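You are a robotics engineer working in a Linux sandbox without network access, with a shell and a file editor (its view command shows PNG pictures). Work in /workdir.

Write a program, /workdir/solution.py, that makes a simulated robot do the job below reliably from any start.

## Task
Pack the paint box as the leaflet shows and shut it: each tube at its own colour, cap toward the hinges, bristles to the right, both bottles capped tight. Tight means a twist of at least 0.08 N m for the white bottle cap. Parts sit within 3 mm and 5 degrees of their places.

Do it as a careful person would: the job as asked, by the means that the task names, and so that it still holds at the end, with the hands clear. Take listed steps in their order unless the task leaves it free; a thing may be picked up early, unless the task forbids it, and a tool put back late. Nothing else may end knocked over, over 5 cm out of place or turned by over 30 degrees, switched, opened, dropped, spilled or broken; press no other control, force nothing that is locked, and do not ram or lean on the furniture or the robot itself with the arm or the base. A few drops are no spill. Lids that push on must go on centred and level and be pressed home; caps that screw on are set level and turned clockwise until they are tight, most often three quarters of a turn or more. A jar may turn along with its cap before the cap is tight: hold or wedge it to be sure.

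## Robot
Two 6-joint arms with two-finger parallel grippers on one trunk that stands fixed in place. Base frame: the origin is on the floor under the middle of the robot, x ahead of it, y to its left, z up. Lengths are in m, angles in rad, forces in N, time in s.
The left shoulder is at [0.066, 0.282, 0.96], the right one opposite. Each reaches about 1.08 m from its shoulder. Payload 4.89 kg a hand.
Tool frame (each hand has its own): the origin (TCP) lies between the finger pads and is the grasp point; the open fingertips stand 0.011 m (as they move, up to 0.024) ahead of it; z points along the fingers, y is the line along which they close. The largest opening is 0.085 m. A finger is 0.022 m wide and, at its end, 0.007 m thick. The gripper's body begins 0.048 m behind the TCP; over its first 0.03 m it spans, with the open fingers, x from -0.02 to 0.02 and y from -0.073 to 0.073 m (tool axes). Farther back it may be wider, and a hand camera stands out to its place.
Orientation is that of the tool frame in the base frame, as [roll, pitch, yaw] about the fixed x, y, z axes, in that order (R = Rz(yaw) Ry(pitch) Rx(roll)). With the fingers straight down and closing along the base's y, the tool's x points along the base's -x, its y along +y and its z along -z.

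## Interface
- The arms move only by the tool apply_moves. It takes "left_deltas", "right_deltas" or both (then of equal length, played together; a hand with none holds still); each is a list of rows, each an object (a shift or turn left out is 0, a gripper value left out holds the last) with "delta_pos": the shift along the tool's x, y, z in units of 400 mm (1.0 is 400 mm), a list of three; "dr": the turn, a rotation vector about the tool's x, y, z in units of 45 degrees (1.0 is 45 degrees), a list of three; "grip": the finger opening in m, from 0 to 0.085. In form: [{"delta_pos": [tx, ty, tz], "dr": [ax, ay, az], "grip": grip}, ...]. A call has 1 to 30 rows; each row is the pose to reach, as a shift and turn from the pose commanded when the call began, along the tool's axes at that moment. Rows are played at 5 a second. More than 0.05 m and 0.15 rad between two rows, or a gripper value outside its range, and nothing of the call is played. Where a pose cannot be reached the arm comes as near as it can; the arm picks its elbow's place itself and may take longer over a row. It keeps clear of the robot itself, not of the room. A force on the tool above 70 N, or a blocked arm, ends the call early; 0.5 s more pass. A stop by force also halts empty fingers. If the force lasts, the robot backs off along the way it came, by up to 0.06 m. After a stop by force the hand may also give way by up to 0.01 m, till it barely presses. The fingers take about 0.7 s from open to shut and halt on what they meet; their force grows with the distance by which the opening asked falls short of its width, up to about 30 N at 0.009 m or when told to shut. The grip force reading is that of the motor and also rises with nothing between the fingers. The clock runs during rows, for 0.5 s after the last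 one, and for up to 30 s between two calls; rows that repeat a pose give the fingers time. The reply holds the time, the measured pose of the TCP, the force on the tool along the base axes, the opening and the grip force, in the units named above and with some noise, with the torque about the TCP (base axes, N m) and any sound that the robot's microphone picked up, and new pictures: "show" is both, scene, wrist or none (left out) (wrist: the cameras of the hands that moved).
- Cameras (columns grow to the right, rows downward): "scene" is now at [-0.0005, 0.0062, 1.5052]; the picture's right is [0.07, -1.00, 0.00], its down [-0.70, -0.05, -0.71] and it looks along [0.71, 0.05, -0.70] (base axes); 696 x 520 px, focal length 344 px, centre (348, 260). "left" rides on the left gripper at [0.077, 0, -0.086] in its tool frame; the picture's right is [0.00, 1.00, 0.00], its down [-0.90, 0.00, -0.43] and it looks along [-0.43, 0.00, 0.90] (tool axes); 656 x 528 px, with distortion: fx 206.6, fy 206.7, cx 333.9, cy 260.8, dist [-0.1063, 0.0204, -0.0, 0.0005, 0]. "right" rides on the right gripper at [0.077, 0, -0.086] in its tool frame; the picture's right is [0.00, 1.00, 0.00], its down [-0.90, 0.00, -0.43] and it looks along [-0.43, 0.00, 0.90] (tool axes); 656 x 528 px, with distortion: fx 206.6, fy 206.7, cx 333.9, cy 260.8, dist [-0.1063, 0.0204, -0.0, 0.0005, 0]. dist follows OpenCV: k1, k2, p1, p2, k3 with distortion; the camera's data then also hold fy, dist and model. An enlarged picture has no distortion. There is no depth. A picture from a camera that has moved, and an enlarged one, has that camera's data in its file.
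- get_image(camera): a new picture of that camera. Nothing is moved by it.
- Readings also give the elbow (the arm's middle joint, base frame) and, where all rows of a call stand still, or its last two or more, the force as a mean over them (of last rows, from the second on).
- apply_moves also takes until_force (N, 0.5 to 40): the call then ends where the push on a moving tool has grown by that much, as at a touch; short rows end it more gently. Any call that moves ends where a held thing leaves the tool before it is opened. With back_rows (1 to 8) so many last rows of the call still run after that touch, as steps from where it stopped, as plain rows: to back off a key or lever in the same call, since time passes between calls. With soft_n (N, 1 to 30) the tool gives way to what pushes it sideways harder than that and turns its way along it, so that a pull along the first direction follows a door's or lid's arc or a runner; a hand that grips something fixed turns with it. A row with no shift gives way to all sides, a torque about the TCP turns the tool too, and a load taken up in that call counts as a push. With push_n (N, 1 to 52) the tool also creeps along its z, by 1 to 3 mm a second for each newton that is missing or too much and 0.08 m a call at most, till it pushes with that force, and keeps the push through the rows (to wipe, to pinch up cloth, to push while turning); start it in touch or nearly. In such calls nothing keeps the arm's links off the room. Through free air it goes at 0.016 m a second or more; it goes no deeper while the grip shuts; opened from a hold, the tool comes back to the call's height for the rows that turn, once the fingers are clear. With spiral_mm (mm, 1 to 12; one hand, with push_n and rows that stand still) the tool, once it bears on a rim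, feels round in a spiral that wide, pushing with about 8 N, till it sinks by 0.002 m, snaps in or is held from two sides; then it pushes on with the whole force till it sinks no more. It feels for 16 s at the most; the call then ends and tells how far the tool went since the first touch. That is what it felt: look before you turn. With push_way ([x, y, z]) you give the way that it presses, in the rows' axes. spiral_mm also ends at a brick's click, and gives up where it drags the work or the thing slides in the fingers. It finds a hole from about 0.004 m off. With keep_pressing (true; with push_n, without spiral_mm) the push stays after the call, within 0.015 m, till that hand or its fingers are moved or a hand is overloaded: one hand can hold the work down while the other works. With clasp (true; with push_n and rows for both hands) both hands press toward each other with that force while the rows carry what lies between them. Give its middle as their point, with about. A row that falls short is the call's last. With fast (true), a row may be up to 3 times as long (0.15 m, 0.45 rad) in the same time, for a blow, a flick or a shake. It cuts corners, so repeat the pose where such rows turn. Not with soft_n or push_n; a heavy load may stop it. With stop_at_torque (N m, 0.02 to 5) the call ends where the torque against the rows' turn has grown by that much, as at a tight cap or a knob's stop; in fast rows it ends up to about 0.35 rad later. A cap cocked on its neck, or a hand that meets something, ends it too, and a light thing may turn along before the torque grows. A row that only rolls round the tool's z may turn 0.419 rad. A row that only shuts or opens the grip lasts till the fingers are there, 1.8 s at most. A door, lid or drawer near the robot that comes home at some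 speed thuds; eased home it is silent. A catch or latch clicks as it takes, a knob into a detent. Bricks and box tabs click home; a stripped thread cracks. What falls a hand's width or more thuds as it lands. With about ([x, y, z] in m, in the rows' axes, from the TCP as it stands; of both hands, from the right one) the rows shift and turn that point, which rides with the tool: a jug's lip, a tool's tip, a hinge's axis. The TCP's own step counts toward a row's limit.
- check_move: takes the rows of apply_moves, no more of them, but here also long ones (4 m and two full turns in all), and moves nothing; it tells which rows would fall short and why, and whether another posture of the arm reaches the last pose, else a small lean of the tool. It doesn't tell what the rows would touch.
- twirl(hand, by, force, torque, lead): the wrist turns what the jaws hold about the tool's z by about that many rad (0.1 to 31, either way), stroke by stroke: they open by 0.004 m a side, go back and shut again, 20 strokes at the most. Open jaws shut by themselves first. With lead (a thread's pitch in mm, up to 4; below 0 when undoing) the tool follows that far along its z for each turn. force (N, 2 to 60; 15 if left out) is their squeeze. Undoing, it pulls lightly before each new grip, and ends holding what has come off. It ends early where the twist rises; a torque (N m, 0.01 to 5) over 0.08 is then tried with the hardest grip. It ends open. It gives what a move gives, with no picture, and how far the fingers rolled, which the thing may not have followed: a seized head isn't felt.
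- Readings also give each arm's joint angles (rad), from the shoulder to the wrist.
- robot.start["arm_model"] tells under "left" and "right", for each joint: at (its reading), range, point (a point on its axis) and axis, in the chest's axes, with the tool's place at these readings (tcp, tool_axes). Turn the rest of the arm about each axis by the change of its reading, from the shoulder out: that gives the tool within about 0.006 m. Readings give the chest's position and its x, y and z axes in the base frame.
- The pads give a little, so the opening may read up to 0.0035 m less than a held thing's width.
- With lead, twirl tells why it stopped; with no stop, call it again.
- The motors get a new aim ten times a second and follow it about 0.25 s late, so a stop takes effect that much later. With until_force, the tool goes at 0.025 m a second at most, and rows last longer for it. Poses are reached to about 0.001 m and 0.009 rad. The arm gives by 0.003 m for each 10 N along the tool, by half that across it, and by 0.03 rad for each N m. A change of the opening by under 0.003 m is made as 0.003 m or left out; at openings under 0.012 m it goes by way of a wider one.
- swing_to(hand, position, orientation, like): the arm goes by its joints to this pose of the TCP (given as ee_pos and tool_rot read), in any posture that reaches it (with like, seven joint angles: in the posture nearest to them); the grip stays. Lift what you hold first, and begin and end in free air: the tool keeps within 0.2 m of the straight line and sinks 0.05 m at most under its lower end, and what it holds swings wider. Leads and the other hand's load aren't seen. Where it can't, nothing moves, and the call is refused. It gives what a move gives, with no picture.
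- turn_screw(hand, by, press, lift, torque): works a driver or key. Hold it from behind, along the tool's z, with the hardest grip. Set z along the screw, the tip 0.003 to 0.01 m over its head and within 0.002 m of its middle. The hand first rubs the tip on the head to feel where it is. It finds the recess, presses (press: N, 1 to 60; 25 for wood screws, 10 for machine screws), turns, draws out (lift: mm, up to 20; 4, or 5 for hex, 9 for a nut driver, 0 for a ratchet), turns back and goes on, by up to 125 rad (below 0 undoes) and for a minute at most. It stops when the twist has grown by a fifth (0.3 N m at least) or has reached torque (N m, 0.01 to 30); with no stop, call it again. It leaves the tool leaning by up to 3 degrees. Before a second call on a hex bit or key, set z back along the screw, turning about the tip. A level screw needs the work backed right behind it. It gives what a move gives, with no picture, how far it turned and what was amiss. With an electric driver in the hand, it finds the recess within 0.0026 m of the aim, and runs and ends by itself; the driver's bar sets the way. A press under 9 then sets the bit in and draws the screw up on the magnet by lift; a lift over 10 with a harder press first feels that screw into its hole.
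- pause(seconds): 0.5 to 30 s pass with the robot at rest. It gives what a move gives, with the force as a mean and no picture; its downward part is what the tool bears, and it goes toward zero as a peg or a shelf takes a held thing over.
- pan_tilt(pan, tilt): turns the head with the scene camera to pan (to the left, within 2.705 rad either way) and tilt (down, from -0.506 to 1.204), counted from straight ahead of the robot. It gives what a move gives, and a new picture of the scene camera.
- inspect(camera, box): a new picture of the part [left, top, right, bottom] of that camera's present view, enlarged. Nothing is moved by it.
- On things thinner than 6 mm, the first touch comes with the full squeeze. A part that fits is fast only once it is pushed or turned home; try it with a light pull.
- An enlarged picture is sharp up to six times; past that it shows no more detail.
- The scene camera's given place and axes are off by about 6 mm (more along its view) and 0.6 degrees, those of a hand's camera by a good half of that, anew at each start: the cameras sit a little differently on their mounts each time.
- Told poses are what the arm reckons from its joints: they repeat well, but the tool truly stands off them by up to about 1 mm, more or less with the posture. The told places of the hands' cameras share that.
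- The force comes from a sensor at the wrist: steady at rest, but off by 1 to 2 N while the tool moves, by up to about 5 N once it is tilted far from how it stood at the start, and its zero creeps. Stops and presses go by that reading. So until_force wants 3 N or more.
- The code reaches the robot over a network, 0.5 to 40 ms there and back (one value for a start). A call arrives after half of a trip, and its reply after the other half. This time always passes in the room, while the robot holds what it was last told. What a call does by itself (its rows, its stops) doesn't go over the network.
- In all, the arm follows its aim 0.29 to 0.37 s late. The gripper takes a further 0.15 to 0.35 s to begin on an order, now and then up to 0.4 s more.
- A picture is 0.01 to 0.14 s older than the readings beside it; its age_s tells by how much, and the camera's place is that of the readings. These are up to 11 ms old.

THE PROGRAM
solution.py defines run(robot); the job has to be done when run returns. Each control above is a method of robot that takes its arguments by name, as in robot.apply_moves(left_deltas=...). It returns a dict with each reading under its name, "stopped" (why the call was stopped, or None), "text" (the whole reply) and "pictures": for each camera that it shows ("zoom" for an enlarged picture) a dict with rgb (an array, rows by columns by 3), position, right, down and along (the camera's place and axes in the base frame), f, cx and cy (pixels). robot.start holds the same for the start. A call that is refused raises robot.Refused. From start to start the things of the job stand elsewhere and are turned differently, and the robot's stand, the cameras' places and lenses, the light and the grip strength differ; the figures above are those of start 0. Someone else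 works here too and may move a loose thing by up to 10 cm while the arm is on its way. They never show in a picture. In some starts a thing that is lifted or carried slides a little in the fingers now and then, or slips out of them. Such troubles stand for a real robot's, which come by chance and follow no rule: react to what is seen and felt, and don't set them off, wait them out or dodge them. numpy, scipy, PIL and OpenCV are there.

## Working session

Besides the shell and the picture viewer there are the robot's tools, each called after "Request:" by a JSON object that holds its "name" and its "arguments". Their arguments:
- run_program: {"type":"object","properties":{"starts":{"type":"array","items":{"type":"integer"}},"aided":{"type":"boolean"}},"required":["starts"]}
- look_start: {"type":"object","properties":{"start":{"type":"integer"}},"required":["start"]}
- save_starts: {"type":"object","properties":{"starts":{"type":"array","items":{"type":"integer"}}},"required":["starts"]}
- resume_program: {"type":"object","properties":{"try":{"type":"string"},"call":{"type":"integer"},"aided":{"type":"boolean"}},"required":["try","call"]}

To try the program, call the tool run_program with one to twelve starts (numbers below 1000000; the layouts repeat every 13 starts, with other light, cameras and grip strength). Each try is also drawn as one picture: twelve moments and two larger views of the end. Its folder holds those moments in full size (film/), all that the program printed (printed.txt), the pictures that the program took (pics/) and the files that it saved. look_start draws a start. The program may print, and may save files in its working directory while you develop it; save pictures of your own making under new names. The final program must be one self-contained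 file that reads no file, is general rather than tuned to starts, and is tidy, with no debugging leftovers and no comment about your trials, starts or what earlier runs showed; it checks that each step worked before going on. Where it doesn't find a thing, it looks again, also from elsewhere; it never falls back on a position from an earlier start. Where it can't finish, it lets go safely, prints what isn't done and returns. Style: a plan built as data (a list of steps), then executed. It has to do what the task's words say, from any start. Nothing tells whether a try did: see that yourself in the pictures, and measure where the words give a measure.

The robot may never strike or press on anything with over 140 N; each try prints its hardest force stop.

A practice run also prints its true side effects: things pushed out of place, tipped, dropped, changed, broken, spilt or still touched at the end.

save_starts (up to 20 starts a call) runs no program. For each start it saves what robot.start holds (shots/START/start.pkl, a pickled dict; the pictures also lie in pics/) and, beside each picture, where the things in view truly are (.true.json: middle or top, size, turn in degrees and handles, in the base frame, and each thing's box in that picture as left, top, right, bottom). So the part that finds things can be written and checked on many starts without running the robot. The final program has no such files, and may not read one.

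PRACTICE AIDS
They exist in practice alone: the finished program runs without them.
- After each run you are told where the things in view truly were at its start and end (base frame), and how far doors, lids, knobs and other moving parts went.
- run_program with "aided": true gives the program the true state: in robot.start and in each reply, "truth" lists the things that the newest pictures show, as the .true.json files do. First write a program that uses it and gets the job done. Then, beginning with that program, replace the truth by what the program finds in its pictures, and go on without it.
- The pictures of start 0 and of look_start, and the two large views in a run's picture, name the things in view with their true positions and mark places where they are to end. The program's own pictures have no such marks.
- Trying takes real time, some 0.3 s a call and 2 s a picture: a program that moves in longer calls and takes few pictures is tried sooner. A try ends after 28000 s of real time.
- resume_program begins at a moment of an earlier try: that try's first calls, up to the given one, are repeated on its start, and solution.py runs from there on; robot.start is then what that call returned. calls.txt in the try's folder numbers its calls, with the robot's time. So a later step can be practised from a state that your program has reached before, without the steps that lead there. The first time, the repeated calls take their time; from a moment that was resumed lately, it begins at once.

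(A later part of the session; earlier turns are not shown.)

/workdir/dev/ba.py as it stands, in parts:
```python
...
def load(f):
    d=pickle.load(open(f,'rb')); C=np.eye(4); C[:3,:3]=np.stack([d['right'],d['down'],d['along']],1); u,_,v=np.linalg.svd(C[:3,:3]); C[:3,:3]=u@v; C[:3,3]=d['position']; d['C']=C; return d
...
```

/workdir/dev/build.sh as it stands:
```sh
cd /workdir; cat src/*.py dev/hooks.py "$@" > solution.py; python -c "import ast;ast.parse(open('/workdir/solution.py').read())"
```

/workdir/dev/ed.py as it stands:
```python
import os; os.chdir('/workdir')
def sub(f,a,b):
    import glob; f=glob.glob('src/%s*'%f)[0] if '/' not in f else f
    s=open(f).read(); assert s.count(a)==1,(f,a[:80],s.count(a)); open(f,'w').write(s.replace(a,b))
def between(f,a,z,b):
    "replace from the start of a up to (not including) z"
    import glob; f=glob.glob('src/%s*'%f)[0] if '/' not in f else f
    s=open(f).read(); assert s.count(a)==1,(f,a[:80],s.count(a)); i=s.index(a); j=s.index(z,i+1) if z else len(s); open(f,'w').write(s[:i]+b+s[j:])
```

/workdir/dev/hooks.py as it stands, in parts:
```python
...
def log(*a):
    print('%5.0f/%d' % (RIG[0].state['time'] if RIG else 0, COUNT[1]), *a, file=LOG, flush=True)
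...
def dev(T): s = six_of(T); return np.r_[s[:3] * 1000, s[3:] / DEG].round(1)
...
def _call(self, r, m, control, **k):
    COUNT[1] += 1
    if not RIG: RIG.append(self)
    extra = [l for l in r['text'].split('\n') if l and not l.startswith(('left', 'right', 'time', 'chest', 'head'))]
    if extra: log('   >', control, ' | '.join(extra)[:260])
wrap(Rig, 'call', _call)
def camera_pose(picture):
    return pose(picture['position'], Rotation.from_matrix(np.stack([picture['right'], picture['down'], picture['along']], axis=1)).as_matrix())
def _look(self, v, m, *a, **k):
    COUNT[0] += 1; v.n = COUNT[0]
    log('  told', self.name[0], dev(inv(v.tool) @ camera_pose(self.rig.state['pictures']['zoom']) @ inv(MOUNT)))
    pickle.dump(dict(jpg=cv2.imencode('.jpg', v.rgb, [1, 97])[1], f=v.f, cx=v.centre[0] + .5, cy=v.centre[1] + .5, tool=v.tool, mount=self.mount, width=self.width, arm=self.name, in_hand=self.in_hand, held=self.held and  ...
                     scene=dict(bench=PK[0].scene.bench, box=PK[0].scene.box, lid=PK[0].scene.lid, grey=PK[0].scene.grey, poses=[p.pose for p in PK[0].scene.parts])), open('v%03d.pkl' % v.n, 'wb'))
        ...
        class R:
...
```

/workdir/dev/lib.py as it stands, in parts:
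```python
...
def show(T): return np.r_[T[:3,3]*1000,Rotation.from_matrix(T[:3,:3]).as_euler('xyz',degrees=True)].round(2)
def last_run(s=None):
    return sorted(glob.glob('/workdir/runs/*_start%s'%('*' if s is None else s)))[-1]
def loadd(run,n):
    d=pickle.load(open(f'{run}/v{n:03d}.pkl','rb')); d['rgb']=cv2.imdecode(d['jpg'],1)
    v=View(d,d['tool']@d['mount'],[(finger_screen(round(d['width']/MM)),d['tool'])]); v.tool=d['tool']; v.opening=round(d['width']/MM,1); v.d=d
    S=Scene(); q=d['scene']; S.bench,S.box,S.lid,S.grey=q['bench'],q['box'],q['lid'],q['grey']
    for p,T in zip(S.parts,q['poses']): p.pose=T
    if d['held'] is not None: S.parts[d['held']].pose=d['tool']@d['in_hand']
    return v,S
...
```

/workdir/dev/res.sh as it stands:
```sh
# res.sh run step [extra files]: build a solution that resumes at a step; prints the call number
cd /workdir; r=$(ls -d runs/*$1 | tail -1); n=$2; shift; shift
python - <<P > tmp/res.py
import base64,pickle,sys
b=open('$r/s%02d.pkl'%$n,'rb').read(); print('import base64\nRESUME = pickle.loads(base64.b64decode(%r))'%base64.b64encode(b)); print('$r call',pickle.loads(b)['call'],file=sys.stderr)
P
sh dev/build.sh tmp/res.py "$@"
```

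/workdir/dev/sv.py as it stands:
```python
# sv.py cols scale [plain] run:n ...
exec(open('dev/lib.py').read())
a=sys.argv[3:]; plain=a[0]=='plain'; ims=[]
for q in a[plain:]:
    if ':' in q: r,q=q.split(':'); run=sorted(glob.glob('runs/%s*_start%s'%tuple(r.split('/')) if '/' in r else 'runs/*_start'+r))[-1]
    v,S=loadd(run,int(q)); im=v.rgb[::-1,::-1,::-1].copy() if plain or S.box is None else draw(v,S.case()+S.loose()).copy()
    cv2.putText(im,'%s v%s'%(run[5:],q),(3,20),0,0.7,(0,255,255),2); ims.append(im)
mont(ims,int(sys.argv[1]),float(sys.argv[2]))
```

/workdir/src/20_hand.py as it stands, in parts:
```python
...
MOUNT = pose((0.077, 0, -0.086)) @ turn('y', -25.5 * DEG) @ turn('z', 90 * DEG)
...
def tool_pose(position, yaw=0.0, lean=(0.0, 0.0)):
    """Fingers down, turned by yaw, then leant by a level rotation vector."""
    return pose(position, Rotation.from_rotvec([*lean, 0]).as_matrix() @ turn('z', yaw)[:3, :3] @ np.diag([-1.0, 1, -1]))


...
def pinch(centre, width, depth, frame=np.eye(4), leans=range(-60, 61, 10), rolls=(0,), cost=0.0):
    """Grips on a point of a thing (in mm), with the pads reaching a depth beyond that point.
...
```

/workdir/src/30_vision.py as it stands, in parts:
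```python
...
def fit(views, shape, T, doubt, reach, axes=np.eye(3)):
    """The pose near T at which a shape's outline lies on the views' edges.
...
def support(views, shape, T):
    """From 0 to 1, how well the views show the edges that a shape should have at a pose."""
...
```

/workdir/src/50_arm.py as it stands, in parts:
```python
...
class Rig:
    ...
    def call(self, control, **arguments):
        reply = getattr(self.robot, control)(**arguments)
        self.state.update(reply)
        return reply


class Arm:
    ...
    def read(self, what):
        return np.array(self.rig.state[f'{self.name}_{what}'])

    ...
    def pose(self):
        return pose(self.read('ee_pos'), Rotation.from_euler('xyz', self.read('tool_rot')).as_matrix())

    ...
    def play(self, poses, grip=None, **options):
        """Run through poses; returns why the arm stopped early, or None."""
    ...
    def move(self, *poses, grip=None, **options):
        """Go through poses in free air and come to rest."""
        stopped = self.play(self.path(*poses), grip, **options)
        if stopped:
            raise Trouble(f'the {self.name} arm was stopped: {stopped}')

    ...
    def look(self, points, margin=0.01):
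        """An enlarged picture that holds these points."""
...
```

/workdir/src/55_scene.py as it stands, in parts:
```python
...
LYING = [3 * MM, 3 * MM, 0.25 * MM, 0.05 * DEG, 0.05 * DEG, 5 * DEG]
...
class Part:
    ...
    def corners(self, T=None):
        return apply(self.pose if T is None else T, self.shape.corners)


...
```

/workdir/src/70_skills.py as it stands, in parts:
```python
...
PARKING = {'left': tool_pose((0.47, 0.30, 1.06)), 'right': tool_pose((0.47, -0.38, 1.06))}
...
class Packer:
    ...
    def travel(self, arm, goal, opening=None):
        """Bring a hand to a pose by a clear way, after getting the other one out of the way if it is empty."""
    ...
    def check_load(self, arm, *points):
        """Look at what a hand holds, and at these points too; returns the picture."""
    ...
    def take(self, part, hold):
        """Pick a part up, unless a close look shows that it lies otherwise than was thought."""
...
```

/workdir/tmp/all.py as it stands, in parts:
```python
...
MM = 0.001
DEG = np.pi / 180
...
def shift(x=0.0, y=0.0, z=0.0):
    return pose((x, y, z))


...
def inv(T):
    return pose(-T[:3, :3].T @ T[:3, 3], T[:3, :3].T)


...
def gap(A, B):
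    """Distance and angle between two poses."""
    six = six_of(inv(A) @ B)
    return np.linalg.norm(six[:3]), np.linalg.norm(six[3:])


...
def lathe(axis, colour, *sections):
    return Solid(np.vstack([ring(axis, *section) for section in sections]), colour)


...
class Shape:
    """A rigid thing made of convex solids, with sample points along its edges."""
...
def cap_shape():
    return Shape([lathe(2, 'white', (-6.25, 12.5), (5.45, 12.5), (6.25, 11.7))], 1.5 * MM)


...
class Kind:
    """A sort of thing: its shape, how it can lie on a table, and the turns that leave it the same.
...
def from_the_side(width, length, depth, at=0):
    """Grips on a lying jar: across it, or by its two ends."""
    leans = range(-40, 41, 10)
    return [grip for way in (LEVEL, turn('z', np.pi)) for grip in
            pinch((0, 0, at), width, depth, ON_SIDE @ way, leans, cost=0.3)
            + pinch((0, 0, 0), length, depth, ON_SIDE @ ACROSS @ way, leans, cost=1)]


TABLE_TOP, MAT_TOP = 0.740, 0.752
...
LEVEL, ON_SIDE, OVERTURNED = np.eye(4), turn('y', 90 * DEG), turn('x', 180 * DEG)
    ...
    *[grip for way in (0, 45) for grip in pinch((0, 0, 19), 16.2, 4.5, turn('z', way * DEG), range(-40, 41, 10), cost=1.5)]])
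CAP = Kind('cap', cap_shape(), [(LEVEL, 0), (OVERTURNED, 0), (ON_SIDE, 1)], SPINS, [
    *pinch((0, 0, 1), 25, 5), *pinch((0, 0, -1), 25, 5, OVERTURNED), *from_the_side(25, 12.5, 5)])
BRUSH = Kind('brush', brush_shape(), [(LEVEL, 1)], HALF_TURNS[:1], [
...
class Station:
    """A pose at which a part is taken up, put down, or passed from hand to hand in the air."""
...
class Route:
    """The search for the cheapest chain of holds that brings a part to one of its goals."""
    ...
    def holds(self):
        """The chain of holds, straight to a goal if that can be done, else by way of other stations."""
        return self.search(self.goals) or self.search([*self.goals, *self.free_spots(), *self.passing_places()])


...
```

```bash
cd /workdir && ls runs | tail -12; tail -90 runs/012_start4/log.txt | cut -c1-220; sh dev/res.sh 012_start4 14
```

```text
009_start4
009_start5
009_start6
009_start7
009_start8
009_start9
010_start2
011_start2
012_start0
012_start4
012_start5
012_start6
  251/181 == step 8 lay the umber tube in its slot
  251/181 route umber tube 0s l(0.93,0.51) y-2 l-3/-14 o12 c0.1 | l(0.89,-0.01) y-2 l-0/-15 o2 c1.2
  256/183   settled v35 umber tube [85, 85, 87] [ 0.6  0.3 -1.   1.1  2.7 -0. ]
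  262/188   feel False [-0.4  0.3 -0.3] [-0.8 -0.1  0.5]
  264/189   jaws 17.0 -> 20.8 8.7 [-0.9  0.   1.1]
  265/190 route umber tube 0s l(0.89,-0.01) y-2 l-1/-15 o2 c1.2
  270/192   load v36 [63, 70] [ 0.6 -0.2  1.1 -0.  -0.2 -0.2]
  270/192   box v36 True [ 0.4 -1.   1.  -0.  -0.   0.2]
  274/197   load v37 [74, 74] [ 0.   0.  -0.1  0.  -0.   0.1]
  274/197   box v37 True [-0.5  0.4 -0.9  0.   0.  -0.1]
  280/202   feel False [-0.8  0.1 -0.1] [-0.2 -0.2 -0.3]
  282/203   jaws 24.0 -> 24.1 0.0 [-0.9  0.   0. ]
  283/205   box v38 True [ 0.4 -0.6  0.7 -0.   0.   0. ]
  283/205 seated umber tube False [-2.7  1.  -0.9  0.  -0.   0.3]
  283/205 route umber tube 2s 
  283/205 TROUBLE there is no way to move the umber tube [70, 74, 74]
  283/205 == step 9 lay the keeper bar over the tubes
  283/205 route keeper bar 0s l(0.67,0.07) y81 l-1/1 o12 c0.3 | l(0.84,0.09) y88 l0/0 o6 c0.8
  289/207   settled v39 keeper bar [47, 47, 40] [-0.7  0.1  0.5 -0.5 -1.2  0.1]
  295/212   feel False [-0.9  0.4 -0.4] [-0.6 -0.5  0.1]
  297/213   jaws 3.0 -> 12.0 25.4 [-0.5 -0.2  0.2]
  298/214 route keeper bar 0s l(0.84,0.09) y88 l0/0 o6 c1.0
  301/216   load v40 [37, 53] [ -3.    0.3 -14.6   0.   -1.5   0.3]
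  301/216   box v40 True [-0.6  1.5 -1.1  0.   0.   0. ]
  302/217 route keeper bar 2s l^(0.63,0.10) y88 l44/-1 o6 c1.5 | r^(0.64,0.17) y-92 l25/-1 o12 c2.7 | r(0.84,0.03) y88 l20/-1 o6 c3.1
  306/219   load v41 [51, 48] [ 0.1  0.3  0.1 -0.  -0.  -0.1]
  310/221   feel False [-1.3  0.3 -0.3] [-2.3  4.7 -1.4]
  311/222    > apply_moves heard: thud
  311/222   jaws 18.0 -> 17.9 0.1 [-2.2  4.4 -0.8]
  312/223 route keeper bar 0s l(0.63,0.09) y88 l25/-1 o12 c0.7 | l(0.84,0.09) y88 l-20/1 o6 c1.1
  314/225   settled v42 keeper bar [27, 18, 26] [ 1.1 -0.5  1.8 -0.  45.  -0.1]
  314/225 TROUBLE the keeper bar is not where it was [27, 18, 26]
  314/225 == step 10 slide the divider in
  314/225 route divider 0s l(0.67,0.19) y90 l-1/2 o12 c0.4 | l(0.78,0.11) y-2 l0/-0 o6 c0.0
  316/227   settled v43 divider [34, 35, 37] [ 1.1  1.9 -0.1  1.1 -2.4 -1.6]
  316/227 TROUBLE the divider is not where it was [34, 35, 37]
  316/227 == step 11 stand the dipper in its socket
  316/227 route dipper 0s l(0.61,-0.23) y-2 l-0/-0 o12 c0.0 | l(0.77,0.08) y-2 l0/-0 o6 c0.0
  320/229   settled v44 dipper [59, 58, 63] [ 0.6  1.2  1.2 -0.5  0.1  0. ]
  326/234   feel False [-1.8  0.5 -0.8] [-0.5 -0.5 -0.2]
  328/235   jaws 23.0 -> 32.0 23.0 [-0.8 -0.6 -0.2]
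  329/236 route dipper 0s l(0.77,0.08) y-2 l0/-0 o6 c0.0
  332/238   load v45 [62, 66] [ 0.9 -0.   0.2  0.  -0.   0. ]
  332/238   box v45 True [ 0.2  0.  -0.2 -0.  -0.  -0.3]
  337/243   load v46 [59, 62] [ 0.2 -0.1  0.   0.  -0.  -0. ]
  337/243   box v46 True [ 0.1 -0.3  0.8 -0.  -0.   0. ]
  344/248   feel False [-1.7  0.1 -0.6] [-0.3 -0.7  0.2]
  346/249   jaws 38.0 -> 38.0 0.1 [-0.9 -0.3  0.3]
  347/251   box v47 True [-0.4 -0.2 -0.2  0.   0.   0.1]
  347/251 seated dipper True [-0.5 -0.2  1.5 -1.   0.8  3.8]
  347/251 == step 12 stand a bottle in its socket
  347/251 route bottle 0s r(0.92,-0.18) y15 l3/-10 o12 c0.1 | r(0.77,0.04) y88 l10/-0 o6 c0.4
  354/254   settled v48 bottle [78, 78, 78] [-1.3  0.1  1.6 -0.2  0.3  1.3]
  360/259   feel False [0.1 0.8 0.1] [-0.2 -0.5  0.4]
  362/260   jaws 23.0 -> 31.2 22.0 [ 0.1 -0.6  0.4]
  363/261 route bottle 0s r(0.77,0.04) y89 l10/-0 o6 c0.4
  366/263   load v49 [35, 44] [-1.5 -0.1  2.2  0.1  0.2 -0.1]
  366/263   box v49 True [ 0.1 -1.2  0.1  0.  -0.   0.1]
  368/264 route bottle 0s r(0.77,0.03) y89 l10/-0 o6 c0.4
  369/266   load v50 [43, 43] [ 0. -0.  0.  0. -0. -0.]
  369/266   box v50 True [-0.1  0.1 -0.2  0.  -0.  -0.1]
  374/271   load v51 [47, 47] [ 0.  0.  0.  0. -0. -0.]
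  374/271   box v51 True [ 0.9  0.7  0.2 -0.   0.  -0.5]
  380/276   feel False [-0.3  0.9  0.2] [1.5 0.3 0. ]
  382/277   jaws 38.0 -> 38.0 0.0 [ 0.5 -0.4  0.3]
  383/279   box v52 True [-0.4 -0.5 -0.3  0.   0.   0.2]
  383/279 seated bottle True [ 0.2 -0.5  0.4  0.1 -0.   0. ]
  383/279 == step 13 stand a bottle in its socket
  383/279 route bottle 0s r(0.93,-0.10) y88 l20/-1 o12 c0.8 | r(0.77,-0.01) y88 l20/-1 o6 c0.5
  386/281   settled v53 bottle [66, 66, 66] [-0.5  1.9  1.6  0.6 -0.1  0. ]
  393/286   feel False [ 0.2  1.1 -0.1] [ 1.5 -0.8  0. ]
  395/287   jaws 23.0 -> 30.8 22.7 [ 1.5 -0.6  0. ]
  396/288 route bottle 0s r(0.77,-0.01) y88 l20/-1 o6 c0.5
  399/290   load v54 [60, 68] [ 0.1 -0.1  1.5 -0.   0.5 -0.1]
  399/290   box v54 True [ 0.2  0.4  0.6 -0.   0.   0. ]
  404/295   load v55 [65, 67] [-0. -0.  0. -0. -0. -0.]
  404/295   box v55 True [ 0.2  0.  -0.3 -0.  -0.  -0. ]
  410/300   feel False [-0.1  0.4  0.3] [ 2.  -0.5 -1.1]
  412/301   jaws 38.0 -> 38.0 0.0 [ 1.8 -0.8 -0.3]
  413/303   box v56 True [ 0.  -0.1 -0.2  0.  -0.  -0. ]
  413/303 seated bottle True [-0.3  0.4  0.5  0.1  0.1 -0.1]
  413/303 == step 14 screw a cap on tight
  413/303 route cap 0s r(0.81,-0.08) y-2 l0/1 o12 c0.5 | r(0.77,0.04) y-2 l-0/-0 o6 c0.0
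  418/305   settled v57 cap [32, 44, 42] [ 0.6 -2.9  4.2  0.7 -0.3  0. ]
  418/305 route cap 0s r(0.81,-0.08) y-2 l0/0 o12 c0.0 | r(0.77,0.04) y-2 l-0/-0 o6 c0.0
  419/307   settled v58 cap [62, 62, 58] [ 0.1 -0.1  0.  -0.   0.  -0. ]
  426/312   feel False [-0.1  0.2  0.3] [ 0.1  0.  -0.2]
  428/313   jaws 16.0 -> 24.8 28.3 [-0.4  0.2  0.1]
  429/314 route cap 0s r(0.77,0.04) y-2 l-0/0 o6 c0.0
  431/316 TROUBLE the cap is not in the fingers as it was [58, 14, 15]runs/012_start4 call 303
```

Request:
{"name": "resume_program", "arguments": {"try": "012_start4", "call": 303}}

```text
start 4: the program ran to its end; ended at 506 s after 42 calls; force stops 0; side effects: paints cap1 is still touched; picture: runs/013_start4/film.png
truly, at the start (base frame, m): walnut paint box middle [0.829, 0.116, 0.771], turned -92.0 degrees; small white paint tube middle [0.9, 0.451, 0.758], turned -87.0 degrees; small yellow paint tube middle [0.758, 0.395, 0.758], turned -87.0 degrees; small ochre paint tube middle [0.896, 0.329, 0.758], turned -92.0 degrees; small orange paint tube middle [0.762, 0.517, 0.758], turned -97.0 degrees; small crimson paint tube middle [0.898, 0.39, 0.758], turned -97.0 degrees; small violet paint tube middle [0.756, 0.334, 0.758], turned -97.0 degrees; small blue paint tube middle [0.76, 0.456, 0.758], turned -92.0 degrees; small umber paint tube middle [0.902, 0.512, 0.758], turned -92.0 degrees; tube keeper bar middle [0.67, 0.103, 0.759], turned 81.0 degrees; box divider middle [0.896, -0.281, 0.767], turned -92.0 degrees; box dipper middle [0.61, -0.232, 0.755], turned 35.0 degrees; square medium bottle middle [0.927, -0.102, 0.777], turned -92.0 degrees; square medium bottle middle [0.924, -0.18, 0.777], turned 17.0 degrees; short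 black brush middle [0.689, -0.184, 0.768], turned -92.0 degrees; short black brush middle [0.729, -0.186, 0.768], turned -92.0 degrees
truly, at the end (base frame, m): walnut paint box middle [0.829, 0.116, 0.771], turned -92.0 degrees; small white paint tube middle [0.879, 0.24, 0.764], turned -91.0 degrees; small yellow paint tube middle [0.878, 0.205, 0.764], turned -92.0 degrees; small ochre paint tube middle [0.877, 0.169, 0.764], turned -92.0 degrees; small orange paint tube middle [0.876, 0.133, 0.764], turned -92.0 degrees; small crimson paint tube middle [0.875, 0.097, 0.764], turned -92.0 degrees; small violet paint tube middle [0.874, 0.062, 0.764], turned -92.0 degrees; small blue paint tube middle [0.872, 0.025, 0.764], turned -92.0 degrees; small umber paint tube middle [0.871, -0.009, 0.764], turned -91.0 degrees; tube keeper bar middle [0.623, 0.188, 0.746], turned 86.0 degrees; box divider middle [0.896, -0.281, 0.767], turned -92.0 degrees; box dipper middle [0.774, 0.079, 0.773], turned 34.0 degrees; square medium bottle middle [0.771, -0.011, 0.783], turned -92.0 degrees; square medium bottle middle [0.772, 0.035, 0.783], turned 88.0 degrees; short black brush middle [0.689, -0.184, 0.768], turned -92.0 degrees; short black brush middle [0.729, -0.186, 0.768], turned -92.0 degrees
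not done: screw a cap on tight the cap is not in the fingers as it was
```

```bash
cd /workdir && cat runs/013_start4/log.txt | cut -c1-220; ls runs/013_start4; python dev/sv.py 3 0.8 4:1 2 3
```

```text
    0/303 == step 14 screw a cap on tight
    0/303 route cap 0s r(0.81,-0.08) y-2 l0/1 o12 c0.5 | r(0.77,0.04) y-2 l-0/-0 o6 c0.0
  418/305    > inspect 5.91 times; it has an f, cx and cy of its own
  418/305   told r [ 0.2  1.  -0.4 -0.1 -0.  -0.1]
  418/305   settled v1 cap [42, 51] [ 1.9 -0.6 -0.6  0.7 -0.3  0. ]
  424/310   feel False [-0.2  0.  -0.6] [0.1 0.4 0.2]
  427/311   jaws 16.0 -> 24.8 28.0 [0.  0.2 0.1]
  428/312 route cap 0s r(0.77,0.04) y-2 l-0/0 o6 c0.0
  430/314    > inspect 5.00 times; it has an f, cx and cy of its own
  430/314   told r [ 0.2  0.9 -0.4 -0.1 -0.1 -0.1]
  430/314   load v2 [55, 73] [ 2.7  0.  -4.2 -0.   1.7 -0. ]
  430/314   box v2 True [ 1.1 -0.1  0.  -0.   0.   0.2]
  430/314 route cap 0s r(0.77,0.03) y-2 l-0/-2 o6 c0.5
  432/316    > inspect 4.73 times; it has an f, cx and cy of its own
  432/316   told r [ 0.5  0.8 -0.4 -0.   0.1 -0.1]
  432/316   load v3 [70, 71] [ 0.  0.  0. -0. -0.  0.]
  432/316   box v3 True [-0.2  0.1  0.2 -0.  -0.  -0. ]
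  436/321    > inspect 5.47 times; it has an f, cx and cy of its own
  436/321   told r [ 0.4  1.4 -0.2 -0.1 -0.  -0. ]
  436/321   load v4 [76, 76] [0. 0. 0. 0. 0. 0.]
  436/321   box v4 True [ 0.   0.4 -0.7  0.  -0.   0. ]
  442/326    > apply_moves stopped in row 5 (right hand): the force on the tool changed by as much as was asked; the commanded pose now lies on the row's line, as far along as the tool got
  442/326   feel True [-1.  -0.2 15.1] [ 0.  -0.3 -0.8]
  442/327    > inspect 5.85 times; it has an f, cx and cy of its own
  442/327   told r [ 0.1  0.8 -0.3 -0.1 -0.  -0.1]
  442/327   load v5 [51, 73] [ 1.2 -0.  -2.9 -0.  15.8  0. ]
  442/327 cap set [ 84.2 -56.7  67.3 -15.8   0.    0.3]
  464/328    > twirl fingers rolled: 2.269 | strokes: 2 | stopped: the grip shut on nothing
  464/328 the grip shut on nothing 0.0 [  85.1  -55.5   80.8 -178.7    0.8  -39.7]
  465/330    > inspect 5.89 times; it has an f, cx and cy of its own
  465/330   told r [-0.5  1.3 -0.   0.  -0.  -0.1]
  465/330   settled v6 cap [8, 5] [  6.9  -1.8  -0.4  15.    8.4 -49.7]
  465/330 cap end [ 88.  -57.6  67.9 -16.6  -1.2  50.2]
  465/330 == step 15 screw a cap on tight
  465/330 route cap 5s r(0.79,-0.25) y-2 l-2/-49 o12 c1.6 | r(0.62,-0.11) y-2 l1/40 o6 c1.5 | r(0.58,-0.11) y-2 l-1/-40 o12 c1.3 | r(0.61,-0.11) y-2 l2/50 o6 c1.7 | l(0.60,-0.11) y-2 l0/-0 o12 c0.0 | l(0.77,-0.01) y-2 l0
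  474/332    > inspect 5.84 times; it has an f, cx and cy of its own
  474/332   told r [ 0.1  1.1 -0.2 -0.1  0.   0. ]
  474/332   settled v7 cap [59, 65] [ 1.2 -3.   0.3  1.4 -0.2  0. ]
  474/332 route cap 5s r(0.81,-0.27) y-62 l53/28 o12 c2.5 | r(0.59,-0.11) y-2 l-1/-30 o6 c0.6 | r(0.62,-0.11) y-2 l1/40 o12 c1.3 | r(0.59,-0.11) y-2 l-2/-50 o6 c1.7 | l(0.60,-0.11) y-2 l0/-0 o12 c0.0 | l(0.77,-0.01) y-2 
  484/334    > inspect 5.72 times; it has an f, cx and cy of its own
  484/334   told r [ 0.4 -0.   0.6  0.   0.1 -0.1]
  484/334   settled v8 cap [70, 70] [-0.8  3.3  0.  -0.   0.   0. ]
  484/334 route cap 5s r(0.81,-0.27) y-62 l53/28 o12 c2.5 | r(0.59,-0.11) y-2 l-1/-30 o6 c0.6 | r(0.62,-0.11) y-2 l1/40 o12 c1.3 | r(0.59,-0.11) y-2 l-2/-50 o6 c1.7 | l(0.60,-0.11) y-2 l0/-0 o12 c0.0 | l(0.77,-0.01) y-2 
  490/336    > inspect 5.73 times; it has an f, cx and cy of its own
  490/336   told r [ 0.8  0.3  0.7  0.   0.1 -0.1]
  490/336   settled v9 cap [70, 84] [ 0.4 -0.  -0.   0.   0.   0. ]
  496/341   feel False [0.2 0.6 1.4] [3.2 0.8 3.2]
  499/342   jaws 16.0 -> 24.8 28.7 [4.6 2.9 3.3]
  500/343 route cap 1s r(0.58,-0.12) y-2 l-1/-30 o6 c0.6 | r(0.62,-0.11) y-2 l1/40 o12 c1.3 | r(0.59,-0.11) y-2 l-2/-50 o6 c1.7 | l(0.60,-0.11) y-2 l0/-0 o12 c0.0 | l(0.77,-0.01) y-2 l0/-0 o2 c1.0
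  506/345    > inspect 4.02 times; it has an f, cx and cy of its own
  506/345   told r [ 0.1  0.9 -0.5 -0.1  0.1  0. ]
  506/345 TROUBLE the cap is not in the fingers as it was [70, 84] [23, 21]
calls.txt
film
film.png
log.txt
pics
printed.txt
s14.pkl
s15.pkl
solution.py
v001.pkl
v002.pkl
v003.pkl
v004.pkl
v005.pkl
v006.pkl
v007.pkl
v008.pkl
v009.pkl
v010.pkl
```

View /workdir/tmp/a.png

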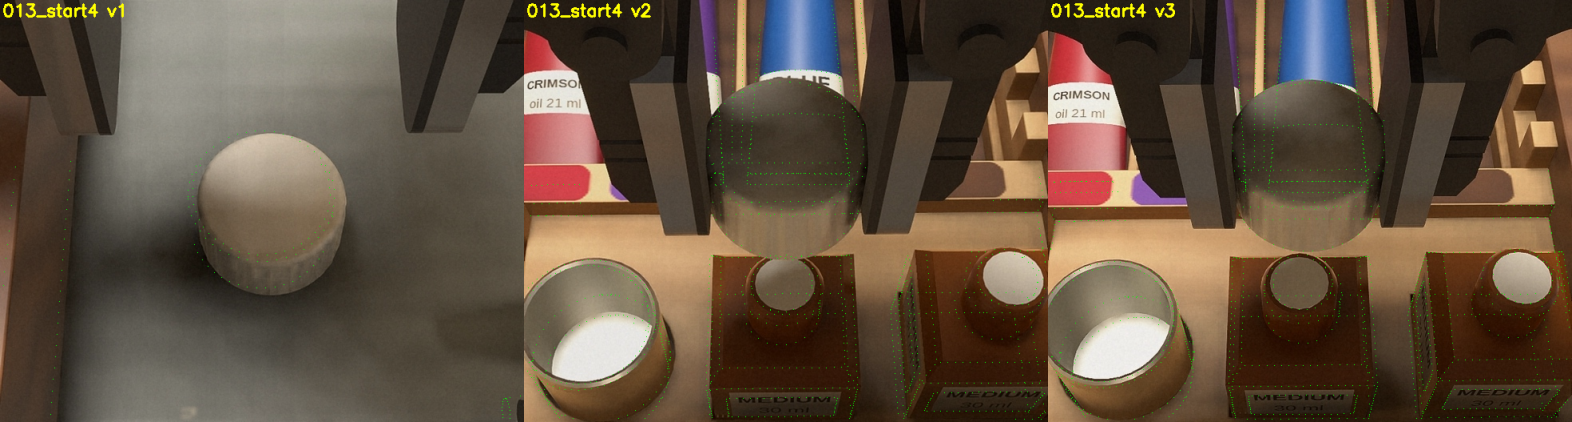

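```bash
cd /workdir && tail -45 runs/013_start4/calls.txt | cut -c1-200 | head -30; ls runs/013_start4/pics | head; cat runs/013_start4/pics/$(ls runs/013_start4/pics | grep json | head -1); grep -rl '"white bottle cap\|cap' shots/*/pics/*.true.json | head -3; python - <<'E'
import json,glob
for f in sorted(glob.glob('/workdir/shots/*/pics/*.true.json')):
    for a in json.load(open(f))['things']:
        if 'cap' in a['name']: print(f[9:],a)
E
```

```text
301 411.9 s apply_moves
302 413.0 s apply_moves
303 413.0 s inspect
304 417.7 s apply_moves
305 417.8 s inspect
306 418.9 s apply_moves
307 420.0 s apply_moves
308 421.1 s apply_moves
309 422.2 s apply_moves
310 424.3 s apply_moves
311 426.6 s apply_moves
312 427.9 s apply_moves
313 430.2 s apply_moves
314 430.3 s inspect
315 431.6 s apply_moves
316 431.7 s inspect
317 433.1 s apply_moves
318 434.2 s apply_moves
319 435.2 s apply_moves
320 436.3 s apply_moves
321 436.4 s inspect
322 437.7 s apply_moves
323 438.8 s apply_moves
324 439.9 s apply_moves
325 440.9 s apply_moves
326 442.4 s apply_moves
327 442.5 s inspect
328 464.0 s twirl
329 465.3 s apply_moves
330 465.4 s inspect
343_zoom.json
343_zoom.png
345_zoom.json
345_zoom.png
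355_zoom.json
355_zoom.png
357_zoom.json
357_zoom.png
362_zoom.json
362_zoom.png
{"position": [0.7646, -0.1127, 0.9007], "right": [-0.9992, 0.0402, -0.0084], "down": [0.0217, 0.69, 0.7235], "along": [0.0349, 0.7227, -0.6903], "f": 1002.7, "cx": 353.1, "cy": 353.0, "age_s": 0.033}
```

```bash
cd /workdir && python dev/sv.py 3 0.8 plain 4:4 5 6 7 8 10
```

```text
(no output)
```

View /workdir/tmp/a.png

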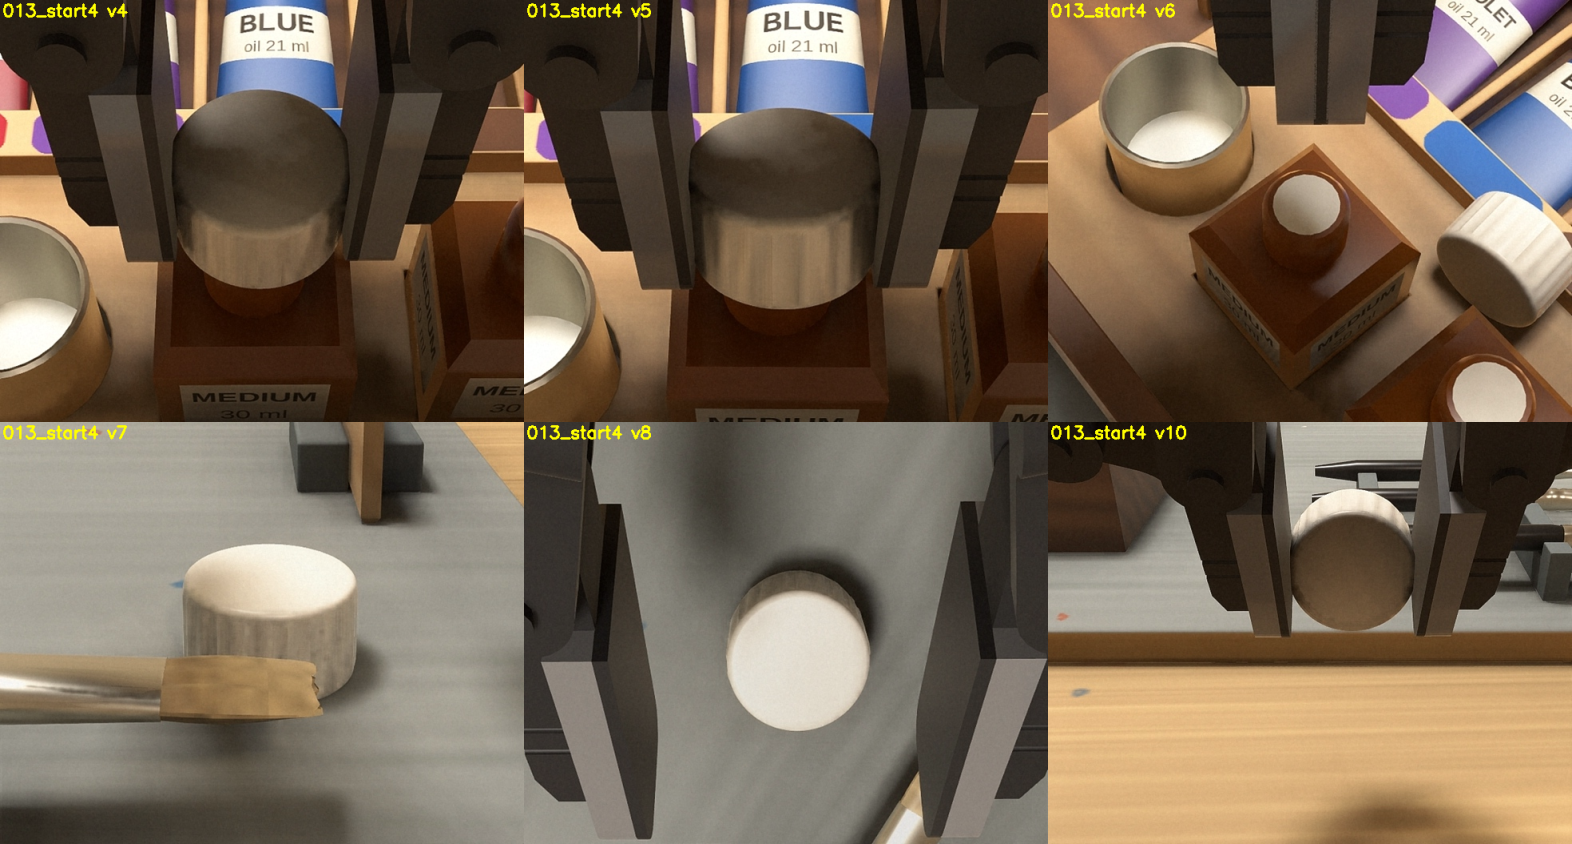

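```bash
cd /workdir && cat > dev/t21.py <<'E'
exec(open('dev/lib.py').read())
run=last_run(4)
vs=[loadd(run,n)[0] for n in (7,8,9)]; v,S=loadd(run,9); T0=S.caps[1].pose; print(show(T0))
v1,S1=loadd(run,1)
for r in (12.5,13,13.5,14):
  out=[]
  for h in (12.5,13.5,14.5,15.5,16.5):
    b=1.2
    sh=Shape([lathe(2,'white',(-h/2,r),(h/2-b,r),(h/2-.3*b,r-.3*b),(h/2,r-b))],1.0*MM)
    T=fit(vs[1:],sh,pose((*T0[:2,3],MAT_TOP+h/2000)),LYING,3*MM); T7=fit(vs[:1],sh,T,LYING,3*MM)
    T1=fit([v1],sh,pose((*S1.caps[0].pose[:2,3],MAT_TOP+h/2000)),LYING,4*MM)
    out.append('%d/%d/%d(%.1f)'%(100*support(vs[1:],sh,T),100*support(vs[:1],sh,T7),100*support([v1],sh,T1),gap(T,T7)[0]*1000))
  print(r,*out)
E
python dev/t21.py; grep -h "told" runs/013_start4/log.txt | wc -l; ls shots/0/pics; python - <<'E'
import pickle,numpy as np
from scipy.spatial.transform import Rotation as R
for s in range(6):
    d=pickle.load(open(f'/workdir/shots/{s}/start.pkl','rb'))
    for h in ('left','right'):
        p=d['pictures'][h]; Rm=R.from_euler('xyz',d[h+'_tool_rot']).as_matrix()
        print(s,h,(Rm.T@(np.array(p['position'])-d[h+'_ee_pos'])*1000).round(1),(Rm.T@p['along']).round(4))
E
```

```text
[ 801.43 -255.18  758.28 -180.     -0.    -91.87]
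12.5 65/50/56(4.8) 75/60/76(1.4) 82/62/78(0.7) 81/67/67(2.8) 79/59/65(5.4)
13 84/60/78(4.1) 74/64/69(1.6) 66/60/54(1.0) 60/60/49(3.3) 57/51/46(5.9)
13.5 53/53/48(3.4) 52/55/42(1.4) 54/54/38(2.4) 52/50/36(4.1) 49/43/35(6.3)
14 49/49/37(3.2) 49/48/37(2.2) 47/48/37(3.1) 44/29/36(4.6) 37/34/34(5.4)
10
000_left.json
000_left.png
000_left.true.json
000_right.json
000_right.png
000_right.true.json
000_scene.json
000_scene.png
000_scene.true.json
0 left [ 77.    0.8 -86.5] [-0.4307 -0.      0.9025]
0 right [ 77.7   0.7 -86.3] [-4.303e-01 -4.000e-04  9.027e-01]
1 left [ 75.9  -0.  -86.3] [-4.307e-01 -3.000e-04  9.025e-01]
1 right [ 76.3   0.8 -86.1] [-4.303e-01  5.000e-04  9.027e-01]
2 left [ 77.   -1.1 -86.8] [-0.4301  0.0023  0.9028]
2 right [ 75.8  -0.9 -86. ] [-0.431   0.0026  0.9024]
3 left [ 76.2   0.7 -86.7] [-4.317e-01  5.000e-04  9.020e-01]
3 right [ 77.2   1.3 -86.5] [-4.313e-01  7.000e-04  9.023e-01]
4 left [ 76.2   0.6 -86.7] [-0.431   0.002   0.9024]
4 right [ 77.4   0.9 -86.3] [-0.431   0.0013  0.9024]
5 left [ 77.4  -1.2 -86.5] [-4.318e-01 -4.000e-04  9.020e-01]
5 right [ 75.9  -0.8 -86.4] [-4.305e-01 -6.000e-04  9.026e-01]
```

```bash
cd /workdir && python - <<'E'
exec(open('dev/ed.py').read())
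sub('25',"return Shape([lathe(2, 'white', (-6.25, 12.5), (5.45, 12.5), (6.25, 11.7))], 1.5 * MM)",
"return Shape([lathe(2, 'white', (-7.1, 12.5), (5.9, 12.5), (6.75, 12.15), (7.1, 11.3))], 1.5 * MM)")
sub('25',"CAP = Kind('cap', cap_shape(), [(LEVEL, 0), (OVERTURNED, 0), (ON_SIDE, 1)]","CAP = Kind('cap', cap_shape(), [(LEVEL, 0), (ON_SIDE, 1)]")
sub('25',"*pinch((0, 0, 1), 25, 5), *pinch((0, 0, -1), 25, 5, OVERTURNED), *from_the_side(25, 12.5, 5)])","*pinch((0, 0, 0), 25, 5), *pinch((0, 0, 0), 25, 5, OVERTURNED), *from_the_side(25, 14.2, 5)])")
sub('75',"51.3","52")
sub('dev/hooks.py',"    log('  told', self.name[0], dev(inv(v.tool) @ camera_pose(self.rig.state['pictures']['zoom']) @ inv(MOUNT)))\n","")
sub('dev/hooks.py',"    if extra: log(","    if extra and control != 'inspect': log(")
E
cat > dev/x2.py <<'E'
_plan = plan
def settle_study(pk):
    arm=pk.rig.right; S=pk.scene
    for c in S.caps: c.pose=pose((*c.pose[:2,3],MAT_TOP+.0071))
    def told(tag):
        r=pk.rig.call('inspect',camera='right',box=[250,200,400,320]); p=r['pictures']['zoom']
        log(tag,'keys',[k for k in r if 'ee_pos' in k],'pose-aim',((arm.pose-arm.aim)[:3,3]*1000).round(2),dev(inv(arm.aim)@arm.pose)[3:],'cam-aim',((camera_pose(p)@inv(MOUNT)-arm.aim)[:3,3]*1000).round(2),p.get('age_s'))
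    np.set_printoptions(precision=2)
    T=tool_pose((0.77,-0.1,0.9))
    pk.travel(arm,T); told('travel')
    for i in range(3): pk.rig.call('pause',seconds=.5); told('pause')
    for d in ((0,0,-.03),(0,0,.03),(.01,0,0),(0,.01,0),(-.002,0,0),(0,-.002,0),(0,0,-.002),(0,0,-.01),(.0005,0,0),(.0005,0,0),(.0005,0,0),(0,.0005,0),(0,.0005,0),(0,.0005,0)):
        arm.move(shift(*d)@arm.aim); told(str(d)); pk.rig.call('pause',seconds=.5); told('   pause')
    A=arm.aim
    for k in range(4):
        arm.play([shift(z=-.005*(k+1))@A]*2,until_force=9); told('slow down')
def show_cap(pk):
    S=pk.scene; cap=S.caps[1]; arm=pk.rig.right
    for i in range(3):
        h=Route(S,[arm],cap,[Station(cap.pose,final=True,most_lean=2*DEG)]).holds()[0]
        if arm.held: break
        pk.take(cap,h)
    pk.check_load(arm)
    arm.move(tool_pose((0.62,-0.1,0.95))); arm.move(tool_pose((0.62,-0.05,0.98),0,(70*DEG,0)))
    L=pk.rig.left
    L.move(tool_pose((0.62,0.3,1.06),-90*DEG)); L.move(tool_pose((0.62,0.06,0.985),-90*DEG,(-60*DEG,0)))
    L.look(cap.corners(arm.pose@arm.in_hand),0.015)
    L.look(np.array([arm.pose[:3,3]]),0.08)
    L.move(tool_pose((0.62,0.3,1.06),-90*DEG)); L.move(PARKING['left'])
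    arm.move(tool_pose((0.62,-0.1,0.95)))
def plan(scene):
    p=_plan(scene); return [('s',settle_study),('c',show_cap),(p[1][0],p[1][1],scene.caps[1],scene.bottles[1]),p[0]]+p[2:]
E
sh dev/res.sh 012_start4 14 dev/x2.py
```

```text
runs/012_start4 call 303
```

Request:
{"name": "resume_program", "arguments": {"try": "012_start4", "call": 303}}

```text
start 4: the program ran to its end; ended at 785 s after 239 calls; force stops 0; side effects: none; picture: runs/014_start4/film.png
truly, at the start (base frame, m): walnut paint box middle [0.829, 0.116, 0.771], turned -92.0 degrees; small white paint tube middle [0.9, 0.451, 0.758], turned -87.0 degrees; small yellow paint tube middle [0.758, 0.395, 0.758], turned -87.0 degrees; small ochre paint tube middle [0.896, 0.329, 0.758], turned -92.0 degrees; small orange paint tube middle [0.762, 0.517, 0.758], turned -97.0 degrees; small crimson paint tube middle [0.898, 0.39, 0.758], turned -97.0 degrees; small violet paint tube middle [0.756, 0.334, 0.758], turned -97.0 degrees; small blue paint tube middle [0.76, 0.456, 0.758], turned -92.0 degrees; small umber paint tube middle [0.902, 0.512, 0.758], turned -92.0 degrees; tube keeper bar middle [0.67, 0.103, 0.759], turned 81.0 degrees; box divider middle [0.896, -0.281, 0.767], turned -92.0 degrees; box dipper middle [0.61, -0.232, 0.755], turned 35.0 degrees; square medium bottle middle [0.927, -0.102, 0.777], turned -92.0 degrees; square medium bottle middle [0.924, -0.18, 0.777], turned 17.0 degrees; short black brush middle [0.689, -0.184, 0.768], turned -92.0 degrees; short black brush middle [0.729, -0.186, 0.768], turned -92.0 degrees
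truly, at the end (base frame, m): walnut paint box middle [0.827, 0.117, 0.771], turned -92.0 degrees; small white paint tube middle [0.878, 0.24, 0.764], turned -92.0 degrees; small yellow paint tube middle [0.877, 0.205, 0.764], turned -92.0 degrees; small ochre paint tube middle [0.875, 0.169, 0.764], turned -92.0 degrees; small orange paint tube middle [0.874, 0.134, 0.764], turned -92.0 degrees; small crimson paint tube middle [0.873, 0.097, 0.764], turned -92.0 degrees; small violet paint tube middle [0.872, 0.062, 0.764], turned -92.0 degrees; tube keeper bar middle [0.623, 0.188, 0.746], turned 86.0 degrees; box divider middle [0.896, -0.281, 0.767], turned -92.0 degrees; square medium bottle middle [0.768, -0.01, 0.783], turned -90.0 degrees; short black brush middle [0.802, 0.189, 0.782], turned -92.0 degrees; short black brush middle [0.75, 0.191, 0.782], turned -91.0 degrees; short black brush middle [0.776, 0.189, 0.782], turned -92.0 degrees; white bottle cap middle [0.77, 0.036, 0.804], turned 101.0 degrees; white bottle cap middle [0.768, -0.01, 0.804], turned 173.0 degrees
```

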